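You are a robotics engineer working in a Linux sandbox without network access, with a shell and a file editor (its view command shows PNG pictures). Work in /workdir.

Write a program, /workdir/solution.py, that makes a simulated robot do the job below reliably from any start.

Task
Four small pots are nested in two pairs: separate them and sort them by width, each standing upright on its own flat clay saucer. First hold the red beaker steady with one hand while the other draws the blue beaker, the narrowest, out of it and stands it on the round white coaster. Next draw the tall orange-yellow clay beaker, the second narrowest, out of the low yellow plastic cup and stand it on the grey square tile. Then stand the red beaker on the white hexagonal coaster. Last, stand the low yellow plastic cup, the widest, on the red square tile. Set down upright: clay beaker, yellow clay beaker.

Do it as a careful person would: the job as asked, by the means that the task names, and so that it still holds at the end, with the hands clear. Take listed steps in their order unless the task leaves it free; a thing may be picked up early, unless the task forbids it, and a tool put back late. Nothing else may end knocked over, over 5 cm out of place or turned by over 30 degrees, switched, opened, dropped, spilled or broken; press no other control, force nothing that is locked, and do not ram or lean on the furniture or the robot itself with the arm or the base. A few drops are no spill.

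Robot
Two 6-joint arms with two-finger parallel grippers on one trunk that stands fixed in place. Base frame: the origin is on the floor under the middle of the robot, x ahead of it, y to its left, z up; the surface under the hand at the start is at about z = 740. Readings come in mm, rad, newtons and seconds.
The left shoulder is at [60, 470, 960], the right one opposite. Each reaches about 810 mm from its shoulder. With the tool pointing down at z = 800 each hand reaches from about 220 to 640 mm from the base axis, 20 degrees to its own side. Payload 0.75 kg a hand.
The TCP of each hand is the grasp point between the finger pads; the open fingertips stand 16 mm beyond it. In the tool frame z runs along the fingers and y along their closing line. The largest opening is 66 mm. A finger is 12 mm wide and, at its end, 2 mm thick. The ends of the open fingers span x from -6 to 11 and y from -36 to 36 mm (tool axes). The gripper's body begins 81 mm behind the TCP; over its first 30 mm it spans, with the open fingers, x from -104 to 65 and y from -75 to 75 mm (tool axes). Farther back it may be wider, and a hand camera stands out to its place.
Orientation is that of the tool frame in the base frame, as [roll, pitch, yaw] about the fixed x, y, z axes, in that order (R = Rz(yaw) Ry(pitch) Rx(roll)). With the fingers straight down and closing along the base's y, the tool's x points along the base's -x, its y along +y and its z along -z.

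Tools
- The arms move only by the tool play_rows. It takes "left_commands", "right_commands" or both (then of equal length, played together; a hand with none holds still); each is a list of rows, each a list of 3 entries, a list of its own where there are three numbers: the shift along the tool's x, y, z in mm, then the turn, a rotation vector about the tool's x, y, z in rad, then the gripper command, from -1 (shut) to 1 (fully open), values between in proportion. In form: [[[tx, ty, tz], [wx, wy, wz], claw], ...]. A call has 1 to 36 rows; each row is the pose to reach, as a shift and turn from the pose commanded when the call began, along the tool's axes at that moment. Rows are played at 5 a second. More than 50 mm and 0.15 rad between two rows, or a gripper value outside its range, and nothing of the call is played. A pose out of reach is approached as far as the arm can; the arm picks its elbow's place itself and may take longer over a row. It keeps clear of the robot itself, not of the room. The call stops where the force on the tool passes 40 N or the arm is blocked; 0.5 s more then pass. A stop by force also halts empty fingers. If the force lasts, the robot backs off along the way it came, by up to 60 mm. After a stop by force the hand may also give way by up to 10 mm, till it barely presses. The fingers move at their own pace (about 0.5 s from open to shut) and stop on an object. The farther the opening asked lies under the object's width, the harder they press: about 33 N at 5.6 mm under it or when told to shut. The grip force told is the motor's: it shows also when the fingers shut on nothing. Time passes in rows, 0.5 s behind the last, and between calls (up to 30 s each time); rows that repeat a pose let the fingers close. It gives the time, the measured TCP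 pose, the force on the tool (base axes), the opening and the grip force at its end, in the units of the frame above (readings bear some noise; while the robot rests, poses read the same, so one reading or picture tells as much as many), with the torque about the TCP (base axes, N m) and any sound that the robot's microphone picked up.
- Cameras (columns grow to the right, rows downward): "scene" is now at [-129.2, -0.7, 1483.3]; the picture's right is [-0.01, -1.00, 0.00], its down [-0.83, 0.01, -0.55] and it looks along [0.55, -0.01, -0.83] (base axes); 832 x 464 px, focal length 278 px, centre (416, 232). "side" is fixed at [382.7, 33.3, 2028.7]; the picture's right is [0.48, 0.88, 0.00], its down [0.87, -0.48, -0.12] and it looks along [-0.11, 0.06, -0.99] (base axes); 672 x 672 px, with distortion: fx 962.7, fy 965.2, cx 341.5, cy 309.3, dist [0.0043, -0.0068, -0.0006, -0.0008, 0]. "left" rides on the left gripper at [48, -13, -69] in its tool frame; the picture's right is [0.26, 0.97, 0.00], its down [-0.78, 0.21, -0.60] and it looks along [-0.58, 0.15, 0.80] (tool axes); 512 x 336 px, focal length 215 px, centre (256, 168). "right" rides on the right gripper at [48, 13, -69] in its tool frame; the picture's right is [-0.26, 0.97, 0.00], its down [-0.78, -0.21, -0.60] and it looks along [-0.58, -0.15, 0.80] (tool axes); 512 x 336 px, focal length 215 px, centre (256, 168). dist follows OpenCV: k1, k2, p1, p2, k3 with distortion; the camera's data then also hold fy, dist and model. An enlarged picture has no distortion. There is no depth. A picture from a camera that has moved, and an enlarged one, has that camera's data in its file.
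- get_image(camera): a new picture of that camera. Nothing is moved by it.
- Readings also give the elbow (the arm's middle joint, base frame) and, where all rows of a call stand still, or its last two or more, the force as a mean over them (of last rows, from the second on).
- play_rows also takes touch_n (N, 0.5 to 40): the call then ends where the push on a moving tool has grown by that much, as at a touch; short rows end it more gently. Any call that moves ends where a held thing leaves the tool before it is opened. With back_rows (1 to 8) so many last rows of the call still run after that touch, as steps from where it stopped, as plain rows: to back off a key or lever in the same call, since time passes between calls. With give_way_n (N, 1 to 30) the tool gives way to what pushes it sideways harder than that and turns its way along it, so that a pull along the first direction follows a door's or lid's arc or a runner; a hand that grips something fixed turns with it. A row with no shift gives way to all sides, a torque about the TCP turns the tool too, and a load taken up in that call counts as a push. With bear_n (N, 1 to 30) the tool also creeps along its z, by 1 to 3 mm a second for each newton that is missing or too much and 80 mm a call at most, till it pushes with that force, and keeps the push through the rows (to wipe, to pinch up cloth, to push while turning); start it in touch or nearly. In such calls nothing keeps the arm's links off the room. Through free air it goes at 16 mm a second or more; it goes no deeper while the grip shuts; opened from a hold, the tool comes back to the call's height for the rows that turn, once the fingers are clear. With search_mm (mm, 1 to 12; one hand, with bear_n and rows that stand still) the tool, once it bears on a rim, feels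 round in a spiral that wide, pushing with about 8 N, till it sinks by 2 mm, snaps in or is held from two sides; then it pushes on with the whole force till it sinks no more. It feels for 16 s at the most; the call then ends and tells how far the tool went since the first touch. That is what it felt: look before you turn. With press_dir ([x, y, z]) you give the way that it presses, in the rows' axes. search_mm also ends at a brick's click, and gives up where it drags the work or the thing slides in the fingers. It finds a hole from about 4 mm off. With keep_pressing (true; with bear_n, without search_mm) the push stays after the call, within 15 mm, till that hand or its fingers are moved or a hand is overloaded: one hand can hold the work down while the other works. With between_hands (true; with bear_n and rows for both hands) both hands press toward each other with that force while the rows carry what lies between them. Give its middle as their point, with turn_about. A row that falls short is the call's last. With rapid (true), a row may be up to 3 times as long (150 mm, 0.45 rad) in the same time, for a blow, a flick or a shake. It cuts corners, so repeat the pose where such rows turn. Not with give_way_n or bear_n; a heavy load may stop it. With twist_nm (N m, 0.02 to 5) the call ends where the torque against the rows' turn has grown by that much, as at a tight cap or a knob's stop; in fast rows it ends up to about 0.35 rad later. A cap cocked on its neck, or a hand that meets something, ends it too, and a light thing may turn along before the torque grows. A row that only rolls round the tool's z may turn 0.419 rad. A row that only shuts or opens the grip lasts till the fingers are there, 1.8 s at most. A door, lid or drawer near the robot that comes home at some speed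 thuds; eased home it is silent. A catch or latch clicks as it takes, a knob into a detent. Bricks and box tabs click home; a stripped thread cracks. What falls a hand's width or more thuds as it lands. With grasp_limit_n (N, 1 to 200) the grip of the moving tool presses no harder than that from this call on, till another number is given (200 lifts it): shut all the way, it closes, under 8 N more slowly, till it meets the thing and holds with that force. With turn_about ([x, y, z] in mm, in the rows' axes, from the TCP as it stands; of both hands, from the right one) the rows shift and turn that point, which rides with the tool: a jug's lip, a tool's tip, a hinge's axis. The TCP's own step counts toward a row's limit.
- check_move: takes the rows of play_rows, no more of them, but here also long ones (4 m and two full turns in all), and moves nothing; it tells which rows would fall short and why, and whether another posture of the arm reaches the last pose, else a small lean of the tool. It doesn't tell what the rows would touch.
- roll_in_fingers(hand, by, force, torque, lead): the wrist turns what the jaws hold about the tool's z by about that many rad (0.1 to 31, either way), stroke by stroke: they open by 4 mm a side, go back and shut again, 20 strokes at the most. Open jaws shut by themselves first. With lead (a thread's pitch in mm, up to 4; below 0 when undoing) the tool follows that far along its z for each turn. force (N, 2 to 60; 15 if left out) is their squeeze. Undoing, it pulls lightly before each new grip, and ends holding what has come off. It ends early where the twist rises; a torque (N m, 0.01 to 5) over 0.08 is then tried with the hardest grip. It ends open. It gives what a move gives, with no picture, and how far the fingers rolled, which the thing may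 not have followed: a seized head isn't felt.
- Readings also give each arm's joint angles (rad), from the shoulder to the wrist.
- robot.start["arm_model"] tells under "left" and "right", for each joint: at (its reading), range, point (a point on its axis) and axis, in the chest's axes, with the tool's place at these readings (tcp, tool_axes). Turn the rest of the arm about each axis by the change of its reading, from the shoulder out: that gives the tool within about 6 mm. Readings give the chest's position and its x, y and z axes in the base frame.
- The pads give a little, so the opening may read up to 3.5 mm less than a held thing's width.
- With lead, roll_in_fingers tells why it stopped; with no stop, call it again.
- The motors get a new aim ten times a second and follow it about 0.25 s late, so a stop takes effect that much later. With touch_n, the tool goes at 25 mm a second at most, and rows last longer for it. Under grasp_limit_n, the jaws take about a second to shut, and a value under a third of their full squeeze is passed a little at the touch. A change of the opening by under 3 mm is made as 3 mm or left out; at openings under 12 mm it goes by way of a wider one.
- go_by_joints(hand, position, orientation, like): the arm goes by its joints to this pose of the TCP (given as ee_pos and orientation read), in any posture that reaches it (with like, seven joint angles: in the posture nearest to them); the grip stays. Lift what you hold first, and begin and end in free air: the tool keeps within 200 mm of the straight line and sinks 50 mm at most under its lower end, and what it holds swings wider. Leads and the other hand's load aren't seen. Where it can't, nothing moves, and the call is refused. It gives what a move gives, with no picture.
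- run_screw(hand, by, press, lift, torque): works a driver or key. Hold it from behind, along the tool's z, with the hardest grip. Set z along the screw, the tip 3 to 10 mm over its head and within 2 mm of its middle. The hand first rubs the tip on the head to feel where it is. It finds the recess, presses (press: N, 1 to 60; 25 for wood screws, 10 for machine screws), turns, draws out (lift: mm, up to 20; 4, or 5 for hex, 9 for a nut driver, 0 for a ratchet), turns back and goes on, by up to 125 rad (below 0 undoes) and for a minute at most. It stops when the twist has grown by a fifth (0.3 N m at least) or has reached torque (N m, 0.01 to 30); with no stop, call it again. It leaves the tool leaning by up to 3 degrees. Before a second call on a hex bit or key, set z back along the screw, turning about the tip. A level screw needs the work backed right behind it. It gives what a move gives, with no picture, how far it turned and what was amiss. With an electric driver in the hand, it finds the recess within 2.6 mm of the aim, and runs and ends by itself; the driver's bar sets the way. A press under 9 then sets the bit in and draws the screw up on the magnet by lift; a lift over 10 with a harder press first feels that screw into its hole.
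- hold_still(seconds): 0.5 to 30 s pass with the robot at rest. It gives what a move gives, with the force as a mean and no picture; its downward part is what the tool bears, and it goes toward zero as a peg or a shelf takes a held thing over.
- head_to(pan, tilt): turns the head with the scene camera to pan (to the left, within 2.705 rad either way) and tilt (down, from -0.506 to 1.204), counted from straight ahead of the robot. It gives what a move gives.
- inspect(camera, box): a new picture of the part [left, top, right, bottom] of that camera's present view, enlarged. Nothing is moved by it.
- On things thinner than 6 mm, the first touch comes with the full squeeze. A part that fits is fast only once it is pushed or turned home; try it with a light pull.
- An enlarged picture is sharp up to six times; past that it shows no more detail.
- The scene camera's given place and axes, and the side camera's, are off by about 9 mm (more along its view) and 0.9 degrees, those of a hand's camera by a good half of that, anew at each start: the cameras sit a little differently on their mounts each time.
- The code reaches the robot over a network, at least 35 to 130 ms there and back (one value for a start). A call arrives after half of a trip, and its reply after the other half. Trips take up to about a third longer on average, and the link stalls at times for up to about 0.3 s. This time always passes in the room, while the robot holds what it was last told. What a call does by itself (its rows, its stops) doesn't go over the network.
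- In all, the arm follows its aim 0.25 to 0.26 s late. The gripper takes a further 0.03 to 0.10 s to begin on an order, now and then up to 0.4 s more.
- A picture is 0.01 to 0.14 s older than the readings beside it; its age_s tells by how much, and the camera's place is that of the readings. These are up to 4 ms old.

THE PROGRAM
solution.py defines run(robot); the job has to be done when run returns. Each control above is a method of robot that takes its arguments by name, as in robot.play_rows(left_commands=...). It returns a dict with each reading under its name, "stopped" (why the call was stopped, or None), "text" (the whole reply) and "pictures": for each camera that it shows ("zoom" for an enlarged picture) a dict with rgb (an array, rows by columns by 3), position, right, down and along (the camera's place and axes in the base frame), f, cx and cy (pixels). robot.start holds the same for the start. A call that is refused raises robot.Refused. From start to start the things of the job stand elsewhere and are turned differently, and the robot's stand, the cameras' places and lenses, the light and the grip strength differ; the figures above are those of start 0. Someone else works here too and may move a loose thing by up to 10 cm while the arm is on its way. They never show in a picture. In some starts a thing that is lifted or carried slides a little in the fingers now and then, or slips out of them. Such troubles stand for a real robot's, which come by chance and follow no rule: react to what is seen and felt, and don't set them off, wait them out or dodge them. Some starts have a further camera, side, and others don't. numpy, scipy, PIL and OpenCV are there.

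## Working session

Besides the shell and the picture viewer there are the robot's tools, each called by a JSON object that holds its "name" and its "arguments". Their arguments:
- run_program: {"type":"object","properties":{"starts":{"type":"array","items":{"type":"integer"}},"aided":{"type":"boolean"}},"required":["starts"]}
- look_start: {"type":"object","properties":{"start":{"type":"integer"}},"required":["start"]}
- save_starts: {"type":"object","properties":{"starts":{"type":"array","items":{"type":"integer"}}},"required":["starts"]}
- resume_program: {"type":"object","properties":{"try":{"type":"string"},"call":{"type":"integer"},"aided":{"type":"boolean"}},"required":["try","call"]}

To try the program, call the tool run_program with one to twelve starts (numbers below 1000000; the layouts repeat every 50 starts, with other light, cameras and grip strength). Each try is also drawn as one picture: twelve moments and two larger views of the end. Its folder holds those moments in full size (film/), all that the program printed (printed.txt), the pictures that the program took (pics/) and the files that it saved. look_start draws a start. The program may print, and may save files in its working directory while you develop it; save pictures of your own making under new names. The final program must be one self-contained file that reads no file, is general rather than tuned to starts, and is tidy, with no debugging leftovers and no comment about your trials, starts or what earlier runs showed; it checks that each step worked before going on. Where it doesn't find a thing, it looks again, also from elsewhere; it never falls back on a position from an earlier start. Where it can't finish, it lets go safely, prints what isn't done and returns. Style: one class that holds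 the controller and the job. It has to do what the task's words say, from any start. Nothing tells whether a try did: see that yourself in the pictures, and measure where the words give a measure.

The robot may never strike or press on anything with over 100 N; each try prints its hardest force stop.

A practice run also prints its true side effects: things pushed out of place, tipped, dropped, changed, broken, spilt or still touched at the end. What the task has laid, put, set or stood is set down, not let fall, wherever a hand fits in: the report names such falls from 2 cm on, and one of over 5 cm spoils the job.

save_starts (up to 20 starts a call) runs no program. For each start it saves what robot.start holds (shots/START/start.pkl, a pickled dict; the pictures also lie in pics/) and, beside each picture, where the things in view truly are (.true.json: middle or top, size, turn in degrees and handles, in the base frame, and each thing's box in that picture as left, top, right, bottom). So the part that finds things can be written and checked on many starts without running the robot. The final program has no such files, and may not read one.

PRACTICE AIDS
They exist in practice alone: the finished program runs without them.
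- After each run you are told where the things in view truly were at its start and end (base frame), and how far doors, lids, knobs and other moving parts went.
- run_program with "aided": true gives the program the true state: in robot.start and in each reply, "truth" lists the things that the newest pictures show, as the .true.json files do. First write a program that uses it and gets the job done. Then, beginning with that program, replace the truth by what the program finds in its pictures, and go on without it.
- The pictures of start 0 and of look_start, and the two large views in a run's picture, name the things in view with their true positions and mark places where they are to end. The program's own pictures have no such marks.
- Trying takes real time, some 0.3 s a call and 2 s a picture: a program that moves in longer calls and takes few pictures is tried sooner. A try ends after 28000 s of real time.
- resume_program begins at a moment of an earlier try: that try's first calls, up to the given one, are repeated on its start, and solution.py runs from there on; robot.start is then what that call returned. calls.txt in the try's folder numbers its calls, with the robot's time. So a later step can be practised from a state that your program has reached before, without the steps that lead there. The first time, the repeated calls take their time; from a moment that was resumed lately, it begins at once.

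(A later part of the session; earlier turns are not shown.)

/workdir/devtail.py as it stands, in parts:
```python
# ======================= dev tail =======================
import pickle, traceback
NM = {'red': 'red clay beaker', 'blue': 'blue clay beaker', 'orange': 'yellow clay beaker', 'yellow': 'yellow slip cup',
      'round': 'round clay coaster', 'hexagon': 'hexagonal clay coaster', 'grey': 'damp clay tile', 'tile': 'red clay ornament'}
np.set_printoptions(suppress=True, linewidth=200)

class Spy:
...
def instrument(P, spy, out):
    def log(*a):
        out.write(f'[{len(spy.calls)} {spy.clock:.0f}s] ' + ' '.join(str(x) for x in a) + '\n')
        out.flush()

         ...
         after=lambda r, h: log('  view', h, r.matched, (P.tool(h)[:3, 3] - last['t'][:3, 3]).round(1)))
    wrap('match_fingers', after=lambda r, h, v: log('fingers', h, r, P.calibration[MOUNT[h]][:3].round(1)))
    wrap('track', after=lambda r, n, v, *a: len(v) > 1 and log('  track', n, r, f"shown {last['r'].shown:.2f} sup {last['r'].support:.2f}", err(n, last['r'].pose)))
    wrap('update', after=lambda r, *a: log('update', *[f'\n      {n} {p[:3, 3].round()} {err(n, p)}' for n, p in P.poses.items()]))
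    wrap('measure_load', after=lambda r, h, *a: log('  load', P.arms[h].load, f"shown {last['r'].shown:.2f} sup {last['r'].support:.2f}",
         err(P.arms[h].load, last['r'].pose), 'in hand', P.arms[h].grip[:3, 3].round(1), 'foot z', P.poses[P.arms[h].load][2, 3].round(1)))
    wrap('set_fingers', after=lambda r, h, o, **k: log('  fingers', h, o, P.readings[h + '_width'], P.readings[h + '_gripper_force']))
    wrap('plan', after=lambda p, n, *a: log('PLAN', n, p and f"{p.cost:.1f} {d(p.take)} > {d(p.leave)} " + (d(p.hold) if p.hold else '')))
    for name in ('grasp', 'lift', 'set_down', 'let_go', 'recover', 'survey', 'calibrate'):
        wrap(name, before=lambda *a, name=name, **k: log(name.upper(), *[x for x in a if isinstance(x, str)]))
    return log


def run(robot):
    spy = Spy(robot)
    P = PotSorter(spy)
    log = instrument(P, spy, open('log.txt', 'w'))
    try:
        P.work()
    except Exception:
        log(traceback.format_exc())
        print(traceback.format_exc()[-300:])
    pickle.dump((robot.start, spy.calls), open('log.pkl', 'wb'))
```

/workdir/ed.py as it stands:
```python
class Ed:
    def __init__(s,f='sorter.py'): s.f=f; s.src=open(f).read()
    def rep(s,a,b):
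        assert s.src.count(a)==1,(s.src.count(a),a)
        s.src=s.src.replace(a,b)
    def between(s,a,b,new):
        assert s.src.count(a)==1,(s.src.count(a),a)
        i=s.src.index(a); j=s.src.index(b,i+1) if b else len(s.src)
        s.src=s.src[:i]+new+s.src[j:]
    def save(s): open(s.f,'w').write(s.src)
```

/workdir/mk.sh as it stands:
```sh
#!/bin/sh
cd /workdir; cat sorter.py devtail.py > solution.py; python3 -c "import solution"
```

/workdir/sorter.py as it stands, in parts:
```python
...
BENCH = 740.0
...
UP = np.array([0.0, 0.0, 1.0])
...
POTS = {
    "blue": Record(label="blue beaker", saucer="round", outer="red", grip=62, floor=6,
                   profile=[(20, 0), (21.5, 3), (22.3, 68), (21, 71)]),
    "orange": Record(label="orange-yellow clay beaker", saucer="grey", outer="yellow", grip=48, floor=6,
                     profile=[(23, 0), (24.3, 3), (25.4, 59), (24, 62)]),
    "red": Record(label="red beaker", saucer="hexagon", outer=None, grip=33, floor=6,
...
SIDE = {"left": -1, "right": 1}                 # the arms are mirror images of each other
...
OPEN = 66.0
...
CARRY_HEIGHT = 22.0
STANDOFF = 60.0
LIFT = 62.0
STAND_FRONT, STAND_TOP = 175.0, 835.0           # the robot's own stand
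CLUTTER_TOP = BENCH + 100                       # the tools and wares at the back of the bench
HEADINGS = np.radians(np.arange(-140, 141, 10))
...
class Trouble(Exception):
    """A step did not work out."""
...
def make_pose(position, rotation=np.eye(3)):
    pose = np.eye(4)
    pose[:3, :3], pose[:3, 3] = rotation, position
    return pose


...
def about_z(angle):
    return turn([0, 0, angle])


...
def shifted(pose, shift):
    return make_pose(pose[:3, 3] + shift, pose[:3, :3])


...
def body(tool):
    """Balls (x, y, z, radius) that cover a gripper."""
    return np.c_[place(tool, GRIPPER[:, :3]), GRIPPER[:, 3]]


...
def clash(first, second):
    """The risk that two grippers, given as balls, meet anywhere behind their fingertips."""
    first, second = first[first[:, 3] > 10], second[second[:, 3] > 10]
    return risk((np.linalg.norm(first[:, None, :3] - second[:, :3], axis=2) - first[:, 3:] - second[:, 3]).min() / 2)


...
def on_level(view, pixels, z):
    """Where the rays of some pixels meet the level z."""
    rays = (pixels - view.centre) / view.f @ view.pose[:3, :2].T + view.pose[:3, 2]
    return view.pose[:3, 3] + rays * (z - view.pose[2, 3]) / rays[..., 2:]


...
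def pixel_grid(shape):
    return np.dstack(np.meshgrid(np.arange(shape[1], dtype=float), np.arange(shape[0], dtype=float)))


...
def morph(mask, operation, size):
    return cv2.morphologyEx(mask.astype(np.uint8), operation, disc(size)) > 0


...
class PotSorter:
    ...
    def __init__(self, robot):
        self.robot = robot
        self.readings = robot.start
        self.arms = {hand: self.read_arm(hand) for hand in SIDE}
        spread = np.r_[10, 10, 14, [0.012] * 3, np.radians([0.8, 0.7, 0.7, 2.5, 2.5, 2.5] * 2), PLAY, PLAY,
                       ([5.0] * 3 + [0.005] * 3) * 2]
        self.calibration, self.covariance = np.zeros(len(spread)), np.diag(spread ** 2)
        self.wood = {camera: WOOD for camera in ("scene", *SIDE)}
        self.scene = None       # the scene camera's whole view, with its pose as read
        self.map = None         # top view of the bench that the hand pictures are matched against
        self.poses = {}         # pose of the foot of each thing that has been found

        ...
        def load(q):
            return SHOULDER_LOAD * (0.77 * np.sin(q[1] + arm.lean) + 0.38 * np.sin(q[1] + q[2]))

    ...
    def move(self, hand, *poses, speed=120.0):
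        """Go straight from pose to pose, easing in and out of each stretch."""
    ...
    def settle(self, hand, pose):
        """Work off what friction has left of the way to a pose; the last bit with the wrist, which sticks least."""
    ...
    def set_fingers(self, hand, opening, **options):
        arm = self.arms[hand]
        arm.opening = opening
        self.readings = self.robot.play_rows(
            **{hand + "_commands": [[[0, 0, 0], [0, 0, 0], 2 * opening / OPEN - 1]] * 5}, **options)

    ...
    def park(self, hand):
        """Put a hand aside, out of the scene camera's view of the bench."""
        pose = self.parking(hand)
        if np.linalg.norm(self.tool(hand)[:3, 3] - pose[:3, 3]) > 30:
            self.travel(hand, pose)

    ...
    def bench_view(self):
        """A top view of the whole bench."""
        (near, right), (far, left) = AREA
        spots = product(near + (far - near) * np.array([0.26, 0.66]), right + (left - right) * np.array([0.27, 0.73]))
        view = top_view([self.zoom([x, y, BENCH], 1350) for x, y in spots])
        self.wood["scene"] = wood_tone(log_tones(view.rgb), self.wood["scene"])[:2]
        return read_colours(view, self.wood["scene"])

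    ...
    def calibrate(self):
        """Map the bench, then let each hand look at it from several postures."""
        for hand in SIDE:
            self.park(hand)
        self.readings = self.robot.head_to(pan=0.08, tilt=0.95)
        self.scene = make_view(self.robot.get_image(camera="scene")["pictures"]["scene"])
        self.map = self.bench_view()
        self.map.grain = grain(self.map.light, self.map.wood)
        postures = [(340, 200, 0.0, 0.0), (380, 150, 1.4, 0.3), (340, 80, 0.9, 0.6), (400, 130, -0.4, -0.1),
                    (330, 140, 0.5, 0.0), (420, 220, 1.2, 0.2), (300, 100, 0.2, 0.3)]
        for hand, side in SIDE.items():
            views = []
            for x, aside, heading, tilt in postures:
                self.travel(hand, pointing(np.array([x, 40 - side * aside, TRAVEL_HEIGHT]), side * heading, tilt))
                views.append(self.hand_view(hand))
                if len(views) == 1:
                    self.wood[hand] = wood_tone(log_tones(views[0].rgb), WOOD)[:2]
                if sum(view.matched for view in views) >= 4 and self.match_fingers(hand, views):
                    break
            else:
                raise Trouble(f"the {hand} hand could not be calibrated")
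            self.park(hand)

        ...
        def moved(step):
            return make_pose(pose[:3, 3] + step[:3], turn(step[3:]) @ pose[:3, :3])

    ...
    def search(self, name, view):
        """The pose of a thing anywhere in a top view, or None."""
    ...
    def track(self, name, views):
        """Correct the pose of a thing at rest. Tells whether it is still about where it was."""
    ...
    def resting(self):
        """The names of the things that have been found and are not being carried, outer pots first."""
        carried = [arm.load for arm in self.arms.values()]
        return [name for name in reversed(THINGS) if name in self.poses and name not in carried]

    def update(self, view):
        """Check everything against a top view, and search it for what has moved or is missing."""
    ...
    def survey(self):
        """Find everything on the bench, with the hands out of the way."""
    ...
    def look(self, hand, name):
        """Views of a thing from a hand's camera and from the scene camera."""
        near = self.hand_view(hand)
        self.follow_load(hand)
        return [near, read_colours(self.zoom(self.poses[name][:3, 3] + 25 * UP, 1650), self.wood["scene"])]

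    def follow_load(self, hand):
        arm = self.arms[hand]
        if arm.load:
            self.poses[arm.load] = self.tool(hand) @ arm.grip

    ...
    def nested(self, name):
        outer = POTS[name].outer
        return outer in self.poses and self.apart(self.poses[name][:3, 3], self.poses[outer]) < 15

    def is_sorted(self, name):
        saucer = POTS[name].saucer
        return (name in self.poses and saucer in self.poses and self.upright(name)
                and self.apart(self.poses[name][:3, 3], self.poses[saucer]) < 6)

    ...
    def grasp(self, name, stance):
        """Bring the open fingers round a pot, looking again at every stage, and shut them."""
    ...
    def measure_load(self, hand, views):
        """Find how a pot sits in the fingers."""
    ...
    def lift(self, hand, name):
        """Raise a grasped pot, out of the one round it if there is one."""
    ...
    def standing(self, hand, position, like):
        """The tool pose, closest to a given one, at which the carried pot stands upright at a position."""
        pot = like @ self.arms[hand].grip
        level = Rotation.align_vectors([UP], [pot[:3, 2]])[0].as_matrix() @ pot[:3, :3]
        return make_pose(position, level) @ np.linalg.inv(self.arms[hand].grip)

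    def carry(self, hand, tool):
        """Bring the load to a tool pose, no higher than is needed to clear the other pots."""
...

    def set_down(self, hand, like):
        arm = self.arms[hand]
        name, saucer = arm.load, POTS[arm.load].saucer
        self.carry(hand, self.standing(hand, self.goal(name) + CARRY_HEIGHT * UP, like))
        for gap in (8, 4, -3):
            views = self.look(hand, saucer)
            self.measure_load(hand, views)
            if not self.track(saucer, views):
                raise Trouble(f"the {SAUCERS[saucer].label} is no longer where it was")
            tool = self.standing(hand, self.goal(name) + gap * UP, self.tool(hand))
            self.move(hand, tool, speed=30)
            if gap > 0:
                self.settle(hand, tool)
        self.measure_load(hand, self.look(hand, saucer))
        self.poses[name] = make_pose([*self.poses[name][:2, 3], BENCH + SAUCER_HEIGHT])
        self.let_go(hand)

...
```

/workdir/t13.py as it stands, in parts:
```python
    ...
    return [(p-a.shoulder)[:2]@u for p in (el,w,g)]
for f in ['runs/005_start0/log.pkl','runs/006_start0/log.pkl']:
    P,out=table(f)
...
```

```bash
cd /workdir && cp sorter.py sorter_v1.py && grep -v '^      ' runs/007_start0/log.txt | sed -n '26,400p' | cut -c1-150
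```

```text
[30 60s] PLAN blue 8.4 left h-100 t58 c1.6 > left h-90 t58 c1.4 right h90 t50 c3.0
[30 60s] GRASP red
[31 71s]   move right [320. 140. 900.] off [ 3.  -2.2 -7.8] 1.1 F [3.7, 5.5, -1.4]
[32 71s]   view right True [-0.8  0.4  0.2]
[33 71s]   track red True shown 0.91 sup 0.89 err [ 1.3 -1.4 -0.5] tilt 0.0/0
[34 74s]   move right [320. 139. 818.] off [0.7 1.8 2.4] 0.4 F [1.8, 3.5, -2.7]
[38 80s]   settle right 4 off(tool) [-0.   0.4 -0.3]
[39 80s]   view right True [0.2 0.1 1. ]
[40 80s]   track red True shown 1.48 sup 0.84 err [ 1.4 -1.5 -0.5] tilt 0.0/0
[41 82s]   move right [320. 161. 780.] off [-0.6 -1.5 -2.1] 0.5 F [-6.9, -11.9, 1.8]
[45 88s]   settle right 4 off(tool) [-0.6 -0.1  0.2]
[46 88s]   view right True [0.2 0.  0.9]
[47 88s]   track red True shown 1.51 sup 0.76 err [ 1.3 -1.3 -0.5] tilt 0.0/0
[48 90s]   settle right 1 off(tool) [ 0.6  0.3 -0.5]
[49 92s]   move right [320. 185. 780.] off [ 1.2 -0.9 -2.2] 0.4 F [-6.0, -8.8, 0.4]
[50 93s]   settle right 1 off(tool) [-0.   0.3  1. ]
[51 93s]   view right True [-0.5  0.2  0.2]
[52 93s]   track red True shown 1.19 sup 0.62 err [ 1.  -1.6 -0.5] tilt 0.0/0
[53 96s]   fingers right 0 54.6 32.9
[54 97s]   move right [319. 186. 775.] off [1.2 1.8 4.3] 0.2 F [-9.7, -16.2, 3.0]
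[54 97s] GRASP blue
[55 103s]   move left [329. 243. 900.] off [ 2.6 -1.   0.3] 0.3 F [0.9, 0.6, -1.3]
[56 103s]   view left True [-1.5 -0.1  0.1]
[57 103s]   track red True shown 0.49 sup 0.98 err [ 1.4 -0.8 -0.5] tilt 0.0/0
[57 103s]   track blue True shown 0.55 sup 0.96 err [ 0.  -1.2 -0.5] tilt 0.0/0
[58 106s]   move left [330. 245. 846.] off [ 2.2  0.3 -0.5] 0.3 F [3.5, -1.2, -3.0]
[59 108s]   settle left 1 off(tool) [ 0.9 -0.3 -0.2]
[60 108s]   view left True [-0.9 -0.2  0.4]
[61 108s]   track red True shown 0.86 sup 0.92 err [-0.  -1.8 -0.5] tilt 0.0/0
[61 108s]   track blue True shown 0.59 sup 1.00 err [-0.3 -0.7 -0.5] tilt 0.0/0
[62 110s]   move left [325. 219. 814.] off [-0.5 -1.8  1.5] 0.3 F [1.3, -0.8, -4.5]
[63 112s]   settle left 1 off(tool) [-0.9  0.2  0.7]
[64 112s]   view left True [-0.4 -0.6 -0.1]
[65 112s]   track red True shown 0.84 sup 0.94 err [ 0.6 -1.6 -0.5] tilt 0.0/0
[65 112s]   track blue True shown 0.46 sup 0.98 err [-0.6 -0.6 -0.5] tilt 0.0/0
[66 114s]   move left [320. 196. 814.] off [ 3.1  4.9 -0.4] 1.1 F [1.2, 4.9, -2.7]
[72 123s]   settle left 6 off(tool) [ 0.6  2.1 -3.2]
[73 123s]   view left True [-0.1 -0.7  0.6]
[74 123s]   track red True shown 0.33 sup 0.94 err [-0.3 -0.2 -0.5] tilt 0.0/1
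[74 123s]   track blue True shown 0.29 sup 1.00 err [-0.4 -1.2  0.5] tilt 0.0/1
[79 131s]   settle left 5 off(tool) [ 0.  -0.   1.8]
[80 132s]   fingers left 0 43.0 33.4
[80 132s] LIFT left blue
[81 132s]   view left True [ 0.6 -0.1 -0.5]
[82 132s]   load blue shown 0.16 sup 1.00 err [-0.1  0.1 -0.4] tilt 0.8/1 in hand [55.1 -1.1 38.8] foot z 746.1
[83 136s]   move left [323. 195. 872.] off [ 0.9  2.4 -2.2] 0.1 F [3.8, -3.4, -4.1]
[84 136s]   view left True [-0.1 -0.1  0.1]
[85 136s]   load blue shown 0.42 sup 0.97 err [ 1.4  0.1 -1.6] tilt 0.8/2 in hand [55.8  1.3 39.8] foot z 801.9
[85 136s] SET_DOWN left
[86 141s]   move left [377. 379. 837.] off [ 0.2 -0.2  0. ] 0.2 F [0.9, 0.6, -4.7]
[87 141s]   view left True [-1.4  0.4 -1.9]
[88 141s]   load blue shown 1.16 sup 0.95 err [ 0.4 -1.5 -1.3] tilt 0.8/1 in hand [54.1  1.1 40.3] foot z 768.2
[88 141s]   track round True shown 0.76 sup 0.93 err [ 0.3 -0.8  0.5] tilt 0.0/0
[89 143s]   move left [378. 381. 822.] off [-0.1 -0.7  2. ] 0.4 F [-2.5, 0.0, -1.0]
[90 144s]   settle left 1 off(tool) [ 0.1 -0.5  0.3]
[91 144s]   view left True [ 0.   0.1 -0.2]
[92 144s]   load blue shown 1.05 sup 0.92 err [ 0.8 -1.8 -1. ] tilt 0.5/2 in hand [53.7  0.8 41. ] foot z 754.5
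[92 144s]   track round True shown 0.85 sup 0.91 err [ 0.6 -0.9  0.5] tilt 0.0/0
[93 147s]   move left [378. 381. 818.] off [ 0.3 -0.5  1.1] 0.5 F [-5.6, -0.5, -3.0]
[94 148s]   settle left 1 off(tool) [-0.1 -0.1 -0.2]
[95 148s]   view left True [-0.2  0.   0. ]
[96 148s]   load blue shown 1.04 sup 0.95 err [ 0.4 -2.  -1.3] tilt 0.4/2 in hand [53.5  0.9 41.3] foot z 751.2
[96 148s]   track round True shown 0.90 sup 0.91 err [ 0.5 -0.9  0.5] tilt 0.0/0
[97 150s]   move left [378. 381. 811.] off [1.9 0.6 2.4] 0.6 F [2.6, 3.7, 2.0]
[98 150s]   view left True [ 0.1 -0.   0.2]
[99 150s]   load blue shown 1.11 sup 0.98 err [ 0.7 -1.2 -0.5] tilt 1.2/2 in hand [53.5  1.1 40.5] foot z 747.0
[99 150s] LET_GO left
[100 153s]   fingers left 66.0 65.9 0.2
[101 156s]   move left [380. 431. 848.] off [-2.   0.2 -3.5] 0.4 F [3.8, 1.8, -3.8]
[102 162s]   move left [333. 429. 997.] off [ 0.5  0.6 -0.6] 0.5 F [3.9, -1.6, 0.6]
[102 162s] LET_GO right
[103 163s]   fingers right 66.0 65.8 0.0
[104 166s]   move right [320. 143. 818.] off [-0.7 -4.  -4.9] 0.6 F [1.7, 2.0, -3.9]
[104 166s] SURVEY
[105 173s]   move right [ 333. -429.  997.] off [-3.6 -1.6 -2. ] 1.1 F [-2.3, -0.2, -5.1]
[109 173s] update 
[109 173s] PLAN orange 1.3 right h130 t20 c0.5 > right h120 t20 c0.6 
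[109 173s] GRASP orange
[110 182s]   move right [333. -25. 900.] off [ 2.   0.1 -1.3] 0.8 F [-5.6, -5.7, -2.7]
[111 182s]   view right True [-0.4 -0.3 -1. ]
[112 182s]   track yellow True shown 1.14 sup 0.87 err [0.  0.  0.2] tilt 0.0/0
[112 182s]   track orange True shown 1.11 sup 0.81 err [ 0.4 -0.3 -0. ] tilt 0.0/0
[113 185s]   move right [333. -26. 856.] off [2.5 2.3 0.6] 0.4 F [1.4, 1.1, -2.7]
[114 186s]   settle right 1 off(tool) [ 0.5  0.4 -0.5]
[115 186s]   view right True [0.1 0.  0.3]
[116 186s]   track yellow True shown 1.27 sup 0.86 err [ 0.4 -0.6  0.2] tilt 0.0/0
[116 186s]   track orange True shown 1.10 sup 0.79 err [ 0.4 -0.4 -0. ] tilt 0.0/0
[117 189s]   move right [336. -28. 800.] off [-0.5  1.5  0.1] 0.2 F [2.7, 4.2, -0.8]
[118 190s]   settle right 1 off(tool) [0.7 0.1 0.5]
[119 190s]   view right True [ 0.  -0.3  0.9]
[120 190s]   track yellow True shown 1.29 sup 0.86 err [ 0.4 -0.6  0.2] tilt 0.0/0
[120 190s]   track orange True shown 1.05 sup 0.80 err [-0.  -0.2 -0. ] tilt 0.0/0
[121 193s]   move right [320. -10. 800.] off [-3.1 -1.3 -0.3] 0.3 F [-8.7, -11.1, -1.4]
[124 198s]   settle right 3 off(tool) [ 0.7 -0.1 -0.3]
[125 198s]   view right True [ 0.3 -0.3 -0.5]
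[126 198s]   track yellow True shown 1.15 sup 0.67 err [ 0.8 -1.   0.2] tilt 0.0/0
[126 198s]   track orange True shown 0.92 sup 0.76 err [ 0.1  0.  -0. ] tilt 0.0/0
[131 205s]   settle right 5 off(tool) [ 0.3 -0.   0. ]
[132 207s]   fingers right 0 47.8 32.9
[132 207s] LIFT right orange
[133 207s]   view right True [0.7 0.1 0.6]
[134 207s]   load orange shown 0.62 sup 0.85 err [ 0.   0.5 -1.3] tilt 1.7/0 in hand [21.3  1.  53.4] foot z 742.7
[135 210s]   move right [320.  -9. 841.] off [-0.4 -2.1 -1.9] 0.6 F [0.2, 0.3, -1.5]
[136 210s]   view right True [-0.8 -0.1 -0.6]
[137 210s]   load orange shown 1.51 sup 0.83 err [ 1.2 -0.4 -2.5] tilt 1.6/0 in hand [21.2 -0.  54.7] foot z 779.6
[137 210s] SET_DOWN right
[138 214s]   move right [ 341. -140.  828.] off [0.9 2.7 1.7] 0.9 F [4.5, 4.7, -1.4]
[139 214s]   view right True [-0.3 -0.   0.1]
[140 214s]   load orange shown 1.52 sup 0.91 err [ 1.4  0.4 -1.6] tilt 1.6/2 in hand [21.   0.6 54. ] foot z 771.4
[140 214s]   track grey True shown 1.06 sup 0.97 err [0.1 0.  0.5] tilt 0.0/0
[141 217s]   move right [ 341. -139.  813.] off [-1.2 -0.6 -2.4] 0.4 F [-2.7, -2.0, -2.2]
[143 220s]   settle right 2 off(tool) [-0.5 -0.6  1.5]
[144 220s]   view right True [-0.4 -0.3 -0.3]
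[145 220s]   load orange shown 1.43 sup 0.87 err [ 0.6 -0.  -1.3] tilt 0.6/2 in hand [21.1  0.7 53.7] foot z 753.7
[145 220s]   track grey True shown 1.18 sup 0.92 err [ 0.  -0.1  0.5] tilt 0.0/0
[146 222s]   move right [ 341. -139.  809.] off [-1.  -0.5  0.3] 0.1 F [-2.6, -1.6, -1.6]
[147 223s]   settle right 1 off(tool) [ 0.2 -0.3 -0.3]
[148 223s]   view right True [0.3 0.1 0.2]
[149 223s]   load orange shown 1.39 sup 0.87 err [ 0.9 -0.3 -1.5] tilt 0.3/2 in hand [21.3  0.9 53.6] foot z 751.5
[149 223s]   track grey True shown 1.21 sup 0.95 err [ 0.  -0.1  0.5] tilt 0.0/0
[150 225s]   move right [ 341. -139.  802.] off [0.2 0.8 1.8] 0.4 F [-3.9, -3.7, -1.1]
[151 225s]   view right True [0.  0.3 0.4]
[152 225s]   load orange shown 1.38 sup 0.87 err [ 1.   0.3 -1.7] tilt 0.6/2 in hand [21.4  0.8 53.4] foot z 746.3
[152 225s] LET_GO right
[153 228s]   fingers right 66.0 65.8 0.1
[154 230s]   move right [ 349. -157.  860.] off [-0.5 -1.7 -3.4] 0.6 F [-3.5, -2.2, -3.7]
[154 230s] SURVEY
[155 237s]   move right [ 333. -429.  997.] off [-0.1  1.5 -3.7] 0.7 F [2.4, -1.0, -2.8]
[159 237s] update 
[159 237s] PLAN red 3.4 left h-10 t10 c1.3 > left h-20 t10 c1.6 
[159 237s] GRASP red
[160 242s]   move left [312. 194. 900.] off [0.2 0.5 0.6] 0.4 F [4.3, -6.4, 0.2]
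[161 242s]   view left True [-0.   0.   0.1]
[162 242s]   track red True shown 2.00 sup 0.92 err [ 0.6 -0.4 -0.5] tilt 0.0/0
[163 246s]   move left [312. 194. 840.] off [-0.   0.1 -0.6] 0.3 F [-2.9, 2.7, -2.2]
[164 246s]   view left True [-0.2 -0.9  0.3]
[165 246s]   track red True shown 1.77 sup 0.89 err [ 0.6 -0.5 -0.5] tilt 0.0/0
[166 248s]   settle left 1 off(tool) [-0.8 -0.   0.3]
[167 250s]   move left [299. 196. 780.] off [0.5 0.2 0.1] 0.4 F [2.2, -1.5, -0.1]
[168 250s]   view left True [ 0.1 -1.3  0.5]
[169 250s]   track red True shown 1.16 sup 0.85 err [ 0.7 -0.7 -0.5] tilt 0.0/0
[170 252s]   settle left 1 off(tool) [ 0.7 -0.3 -0.5]
[171 254s]   move left [322. 192. 780.] off [-1.6 -0.7 -0.1] 0.3 F [5.5, -7.5, -1.3]
[172 256s]   settle left 1 off(tool) [-0.4  0.2 -0. ]
[173 256s]   view left True [0.1 0.3 0.1]
[174 256s]   track red True shown 1.16 sup 0.74 err [ 0.7 -0.8 -0.5] tilt 0.0/0
[175 258s]   fingers left 0 53.6 32.7
[175 258s] LIFT left red
[176 258s]   view left True [-0.2 -0.2 -0.1]
[177 258s]   load red shown 1.03 sup 0.83 err [ 2.  -0.7 -2.4] tilt 0.3/0 in hand [ 8.9  0.2 42.2] foot z 738.1
[178 260s]   move left [323. 193. 803.] off [-0.8  1.8 -0.8] 0.2 F [-0.5, 0.8, -0.3]
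[179 260s]   view left True [0.3 0.1 0. ]
[180 260s]   load red shown 1.12 sup 0.84 err [ 2.7 -0.5 -2.3] tilt 0.4/0 in hand [ 8.7  0.6 42.4] foot z 759.2
[180 260s] SET_DOWN left
[181 264s]   move left [447. 124. 812.] off [-0.5  2.6 -2.8] 0.6 F [1.4, -0.4, -2.5]
[182 264s]   view left True [ 0.3 -0.1  1.3]
[183 264s]   load red shown 1.15 sup 0.94 err [ 2.5 -0.8 -2.9] tilt 1.2/1 in hand [ 9.   0.6 42.3] foot z 767.6
[183 264s]   track hexagon True shown 1.24 sup 1.00 err [-0.1 -0.4  0.5] tilt 0.0/0
[184 267s]   move left [446. 124. 798.] off [ 1.9 -2.2  0.9] 0.5 F [6.3, -5.4, -2.6]
[185 268s]   settle left 1 off(tool) [ 0.7  0.3 -0.4]
[186 268s]   view left True [-0.2  0.1 -0.5]
[187 268s]   load red shown 1.11 sup 0.88 err [ 2.  -1.6 -2.8] tilt 0.5/0 in hand [ 8.8  0.7 42.5] foot z 754.7
[187 268s]   track hexagon True shown 1.24 sup 0.77 err [-0.3 -0.3  0.5] tilt 0.0/0
[188 270s]   move left [446. 124. 794.] off [ 0.4 -1.1 -0.2] 0.2 F [3.8, -3.0, -2.9]
[190 273s]   settle left 2 off(tool) [0.6 0.  0.8]
[191 273s]   view left True [ 0.3 -0.2  0.4]
[192 273s]   load red shown 1.08 sup 0.87 err [ 2.6 -1.3 -2. ] tilt 0.2/0 in hand [ 8.8  0.7 42.5] foot z 750.5
[192 273s]   track hexagon True shown 1.20 sup 0.78 err [-0.4 -0.2  0.5] tilt 0.0/0
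[193 276s]   move left [446. 124. 787.] off [ 0.5 -0.5  1. ] 0.1 F [10.0, -9.6, -0.3]
[194 276s]   view left True [-0.4  0.2 -0.3]
[195 276s]   load red shown 1.09 sup 0.86 err [ 2.7 -1.6 -2.7] tilt 0.3/1 in hand [ 8.8  0.8 42.5] foot z 744.8
[195 276s] LET_GO left
[196 279s]   fingers left 66.0 65.6 0.1
[197 281s]   move left [436. 128. 847.] off [-3.5  0.  -0.2] 0.3 F [-3.3, 2.8, -2.9]
[197 281s] SURVEY
[198 286s]   move left [333. 429. 997.] off [-0.1  0.7 -3.3] 0.3 F [1.9, 2.3, -2.5]
[202 286s] update 
[202 286s] PLAN yellow 3.9 left h-130 t20 c2.4 > left h-120 t20 c1.4 
[202 286s] GRASP yellow
[203 294s]   move left [333.   5. 900.] off [2.5 0.6 0.7] 0.8 F [-3.9, 3.0, -2.9]
[204 294s]   view left True [ 0.9 -0.2  1.7]
[205 294s]   track yellow True shown 1.89 sup 0.95 err [ 0.8 -0.4  0.3] tilt 0.0/0
[206 298s]   move left [334.   5. 826.] off [-0.6 -0.3 -2.3] 0.1 F [-4.3, 6.9, -2.7]
[207 298s]   view left True [0.1 0.  0.8]
[208 298s]   track yellow True shown 1.98 sup 0.97 err [ 0.8 -0.1  0.3] tilt 0.0/0
[209 301s]   move left [336.   8. 770.] off [-0.8  1.6 -0.5] 0.5 F [-5.5, 6.8, -0.2]
[212 305s]   settle left 3 off(tool) [-0.7 -0.2 -0.1]
[213 305s]   view left True [-0.4  0.1 -0.3]
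[214 305s]   track yellow True shown 1.94 sup 0.93 err [ 0.6 -0.5  0.3] tilt 0.0/0
[215 307s]   settle left 1 off(tool) [-0.1  0.3 -0.1]
[216 309s]   move left [320. -11. 770.] off [ 0.2 -0.1 -0.5] 0.2 F [0.5, 0.2, -3.4]
[217 309s]   view left True [-0.5 -0.7  0.6]
[218 309s]   track yellow True shown 1.44 sup 0.97 err [ 0.9 -0.2  0.3] tilt 0.0/0
[219 311s]   fingers left 0 60.0 33.4
[219 311s] LIFT left yellow
[220 311s]   view left True [-0.  -0.1  0.2]
[221 311s]   load yellow shown 1.48 sup 0.94 err [ 1.  -0.1 -0.7] tilt 0.1/0 in hand [11.9 -0.6 27.3] foot z 740.1
[222 314s]   move left [320. -12. 792.] off [ 0.5 -0.2  1.5] 0.2 F [4.1, -6.3, -1.2]
[223 314s]   view left True [ 0.8 -0.2  0.4]
[224 314s]   load yellow shown 1.47 sup 0.94 err [ 0.2 -0.2  0.6] tilt 0.8/0 in hand [11.9 -1.  27. ] foot z 764.3
[224 314s] SET_DOWN left
[225 317s]   move left [331.  90. 798.] off [-0.1 -0.8 -1.5] 0.2 F [-5.7, 5.9, -1.4]
[226 317s]   view left True [-0.1 -0.2  0.4]
[227 317s]   load yellow shown 1.48 sup 1.00 err [ 1.   0.  -0.2] tilt 1.0/1 in hand [11.5 -0.6 27.5] foot z 767.6
[227 317s]   track tile True shown 1.10 sup 0.97 err [ 0.5 -0.8  0.5] tilt 0.0/0
[228 319s]   move left [330.  89. 785.] off [-0.3  0.3 -1.2] 0.4 F [6.1, -6.7, -2.7]
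[229 319s]   view left True [-0.7 -0.4 -0. ]
[230 319s]   load yellow shown 1.44 sup 0.98 err [ 0.5 -0.2 -0.4] tilt 0.4/1 in hand [11.4 -0.1 28. ] foot z 753.4
[230 319s]   track tile True shown 0.89 sup 1.00 err [ 0.5 -0.8  0.5] tilt 0.0/0
[231 322s]   move left [330.  90. 781.] off [-1.3 -0.1  1.2] 0.5 F [3.7, -4.7, -1.7]
[232 323s]   settle left 1 off(tool) [-0.5  0.3 -0.9]
[233 323s]   view left True [ 0.3  0.4 -0.2]
[234 323s]   load yellow shown 1.44 sup 0.99 err [ 1.1 -0.5  0.2] tilt 0.4/2 in hand [11.6 -0.3 27.7] foot z 752.0
[234 323s]   track tile True shown 0.80 sup 1.00 err [ 0.6 -0.8  0.5] tilt 0.0/0
[235 325s]   move left [330.  89. 774.] off [ 1.7 -0.6  3.2] 0.6 F [6.9, -6.8, -0.2]
[236 325s]   view left True [-0.3 -0.3  0.2]
[237 325s]   load yellow shown 1.45 sup 0.99 err [ 1.  -1.  -0.4] tilt 0.7/1 in hand [11.5 -0.2 27.7] foot z 747.3
[237 325s] LET_GO left
[238 328s]   fingers left 66.0 66.0 0.0
[239 331s]   move left [340. 106. 834.] off [ 0.2  2.  -2.3] 0.6 F [2.3, -1.4, 0.2]
[239 331s] SURVEY
[240 337s]   move left [333. 429. 997.] off [-2.  -1.1 -5.1] 0.6 F [3.0, -1.5, -2.4]
[244 337s] update 
```

View /workdir/runs/007_start0/film.png

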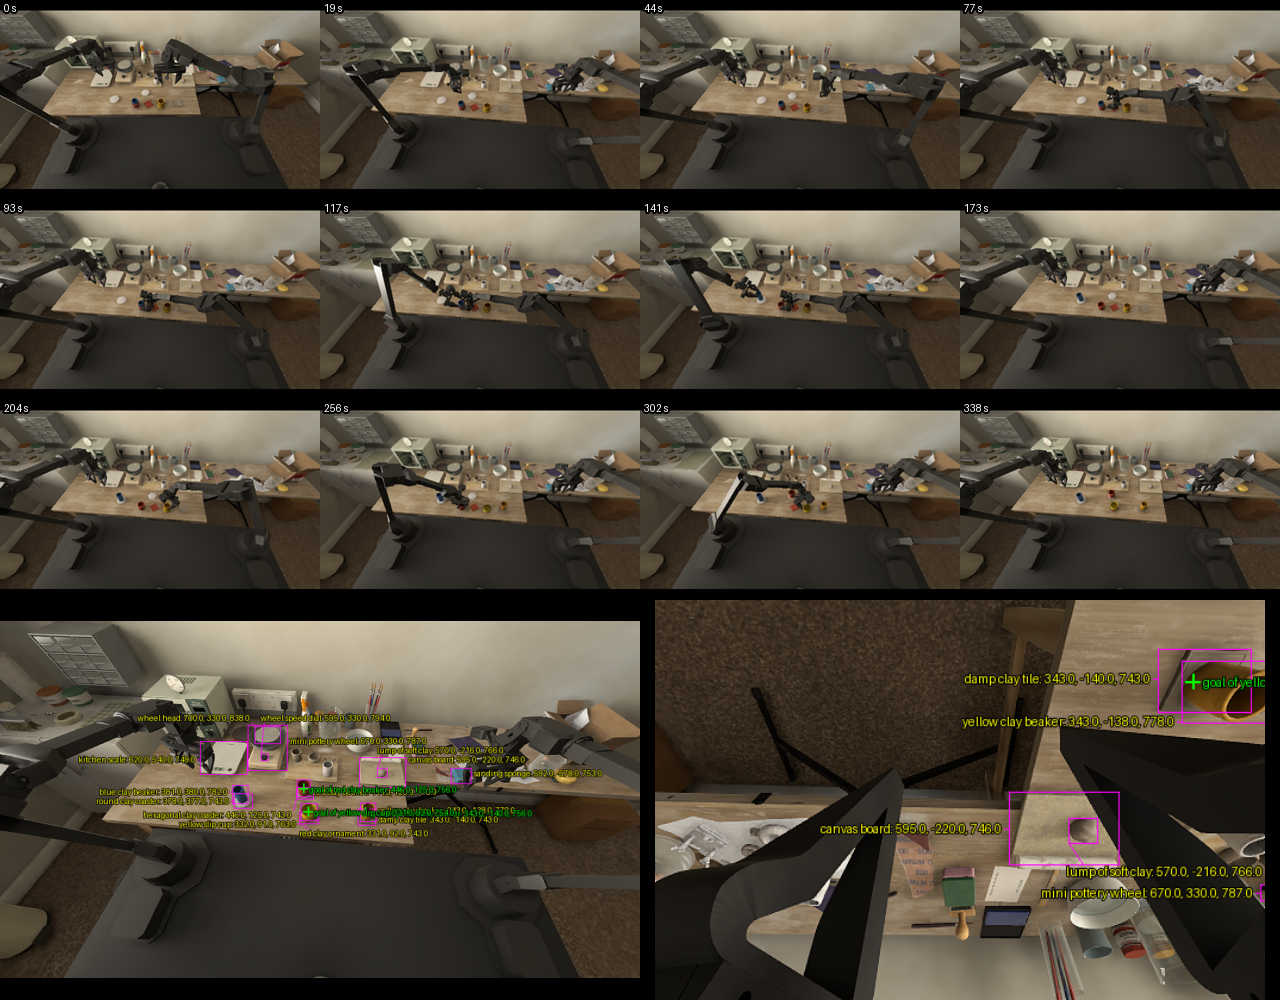

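```bash
cd /workdir && cat > edit4.py <<'E'
from ed import *
e=Ed()
e.between('    def set_down(self','def run(robot)','''    def set_down(self, stance, saucer):
        """Stand the load on a saucer, or without one on the bench. Tells whether the saucer was still there."""
        hand, name = stance.hand, self.arms[stance.hand].load
        goal = (stance.tool @ stance.grip)[:3, 3]
        self.carry(hand, self.standing(hand, goal + CARRY_HEIGHT * UP, stance.tool))
        for gap in (8, 4, -3, None):
            views = self.look(hand, name)
            self.measure_load(hand, views)
            if saucer and not self.track(saucer, views):
                self.move(hand, shifted(self.tool(hand), CARRY_HEIGHT * UP), speed=40)
                return False
            if gap is not None:
                goal = self.goal(name) if saucer else goal
                tool = self.standing(hand, goal + gap * UP, self.tool(hand))
                self.move(hand, tool, speed=30)
                if gap > 0:
                    self.settle(hand, tool)
        self.poses[name] = make_pose([*self.poses[name][:2, 3], goal[2]])
        self.let_go(hand)
        return True

    def let_go(self, hand):
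        """Open the fingers and draw them back."""
        self.set_fingers(hand, OPEN)
        self.arms[hand].load = None
        tool = self.tool(hand)
        if tool[2, 3] < BENCH + 100:
            self.move(hand, tool @ make_pose(-STANDOFF * UP), speed=60)

    def best_stance(self, hand, goals):
        """The best stance for leaving the load at the first of some goals that allows one, or None."""
        arm = self.arms[hand]
        holders = [body(self.tool(other)) for other in SIDE if other != hand]
        for goal in goals:
            stances = [self.stance(hand, arm.load, make_pose(goal, about_z(heading)), arm.grip, LIFT) for heading in 2 * HEADINGS]
            costs = [stance.cost + clash(stance.balls, holders[0]) if stance else np.inf for stance in stances]
            if min(costs) < np.inf:
                return stances[np.argmin(costs)]
        return None

    def free_spots(self, near):
        """Places on the bare bench with room for a pot and the fingers, the closest to a point first."""
        bare = morph(self.bench.wood, cv2.MORPH_CLOSE, 15)
        bare = cv2.distanceTransform(bare.astype(np.uint8), cv2.DIST_L2, 3) > 40
        spots = on_level(self.bench, pixel_grid(bare.shape)[::20, ::20][bare[::20, ::20]], BENCH)
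        things = np.array([self.poses[name][:3, 3] for name in self.resting()])
        room = np.linalg.norm(spots[:, None, :2] - things[:, :2], axis=2).min(1)
        spots = spots[(room > 80) & (spots[:, 0] < things[:, 0].max())]
        return spots[np.argsort(np.linalg.norm(spots - near, axis=1))[:8]]

    def put_aside(self, hand):
        """Stand the load on a free part of the bench that both hands can reach."""
        stance = self.best_stance(hand, self.free_spots(MIDDLE))
        if stance is None:
            raise Trouble("there is no free place to put a pot down")
        self.set_down(stance, None)

    def deliver(self, stance):
        """Stand the load on its saucer, finding that again if it has been moved."""
        hand, name = stance.hand, self.arms[stance.hand].load
        for _ in range(3):
            if self.set_down(stance, POTS[name].saucer):
                return
            self.survey()
            stance = self.best_stance(hand, [self.goal(name)])
            if stance is None:
                break
        raise Trouble(f"the {POTS[name].label} could not be brought to its saucer")

    def transfer(self, name):
        """Bring a pot to its saucer. The blue beaker is drawn out while the other hand holds the red one."""
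        plan = self.plan(name, self.goal(name), name == "blue" and self.nested(name))
        if plan is None:
            raise Trouble(f"the {POTS[name].label} is out of reach")
        if plan.hold:
            self.grasp(POTS[name].outer, plan.hold)
            self.move(plan.hold.hand, shifted(self.tool(plan.hold.hand), -4 * UP))
        self.grasp(name, plan.take)
        self.lift(plan.take.hand, name)
        self.deliver(plan.leave)
        self.park(plan.take.hand)
        if plan.hold:
            self.let_go(plan.hold.hand)

    def recover(self):
        """Get both hands empty and clear of the pots."""
        for hand in sorted(SIDE, key=lambda hand: -self.tool(hand)[2, 3]):
            if self.arms[hand].load and self.readings[hand + "_width"] > 30:
                self.put_aside(hand)
            else:
                self.let_go(hand)
            self.park(hand)

    def work(self):
        self.calibrate()
        for _ in range(10):
            try:
                self.survey()
                left = [name for name in POTS if not self.is_sorted(name)]
                if not left:
                    return
                self.transfer(left[0])
            except Trouble as trouble:
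                print(trouble)
                self.recover()


''')
e.rep('''        for hand in SIDE:
            self.park(hand)
        self.update(self.bench_view())
''','''        for hand, arm in self.arms.items():
            if arm.load or arm.opening == OPEN:
                self.park(hand)
                self.follow_load(hand)
        self.bench = self.bench_view()
        self.update(self.bench)
''')
e.rep('''        self.poses = {}         # pose''','''        self.bench = None       # the newest top view
        self.poses = {}         # pose''')
e.rep('''STAND_FRONT,''','''MIDDLE = np.array([340.0, 20.0, BENCH])         # where both hands reach well
STAND_FRONT,''')
e.save()
e=Ed('devtail.py')
e.rep('''    for name in ('grasp',''','''    import builtins
    globals()['print'] = lambda *a: (log('PRINT', *a), builtins.print(str(a[0])[-110:]))
    for name in ('grasp',''')
e.save()
E
python3 edit4.py && ./mk.sh && cat > summ.py <<'E'
import sys,glob,re,pickle,numpy as np
exec(open('devtail.py').read().split('np.set_print')[0].split('traceback\n')[1])
G={'blue':'round','orange':'grey','red':'hexagon','yellow':'tile'}
for d in sorted(glob.glob(f'runs/{sys.argv[1]}_*'),key=lambda d:int(d.split('start')[1])):
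    L=open(d+'/log.txt').read().split('\n'); st,calls=pickle.load(open(d+'/log.pkl','rb'))
    T={}; ev=[]; wid={}
    for k,(n,kw,r) in enumerate([('',{},st)]+calls):
        if isinstance(r,str): ev.append(f'{k}:REFUSED {r[:60]}'); continue
        if r.get('stopped'): ev.append(f"{k}:STOP {r['stopped'][:70]}")
        for t in r.get('truth') or []:
            for a,b in NM.items():
                if b==t['name']:
                    if a in T and a not in G and np.linalg.norm(np.subtract(t['centre'],T[a]['centre']))>5: ev.append(f"{k}:{a} moved {np.subtract(t['centre'],T[a]['centre']).round()}")
                    if a in G and t.get('tilt',0)>12 and T.get(a,{}).get('tilt',0)<=12: ev.append(f"{k}:{a} tilt {t['tilt']}")
                    T[a]=t
    res=[f"{np.linalg.norm(np.subtract(T[a]['centre'],T[b]['centre'])[:2]):.0f}"+(f"(t{T[a]['tilt']})" if T[a].get('tilt',0)>3 else '') for a,b in G.items()] if T else ''
    sup=[float(m.group(1)) for l in L for m in [re.search(r'shown (?:0\.[2-9]|[1-9]\.)\d+ sup ([\d.]+)',l)] if m and 'False' not in l]
    print(d[5:],len(calls),'off',*res,'nomatch',sum('view' in l and 'False' in l for l in L),'sup',np.sort(sup)[:2],'settle6',sum(bool(re.search(r'settle \w+ 6',l)) for l in L))
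    for l in L:
        if 'PRINT' in l: ev.append(l[:130])
    for x in ev: print('     ',x)
E
```

```text
Traceback (most recent call last):
  File "/workdir/edit4.py", line 123, in <module>
    e.rep('''STAND_FRONT,''','''MIDDLE = np.array([340.0, 20.0, BENCH])         # where both hands reach well
    ~~~~~^^^^^^^^^^^^^^^^^^^^^^^^^^^^^^^^^^^^^^^^^^^^^^^^^^^^^^^^^^^^^^^^^^^^^^^^^^^^^^^^^^^^^^^^^^^^^^^^^^^^
  File "/workdir/ed.py", line 4, in rep
    assert s.src.count(a)==1,(s.src.count(a),a)
           ^^^^^^^^^^^^^^^^^
AssertionError: (2, 'STAND_FRONT,')
```

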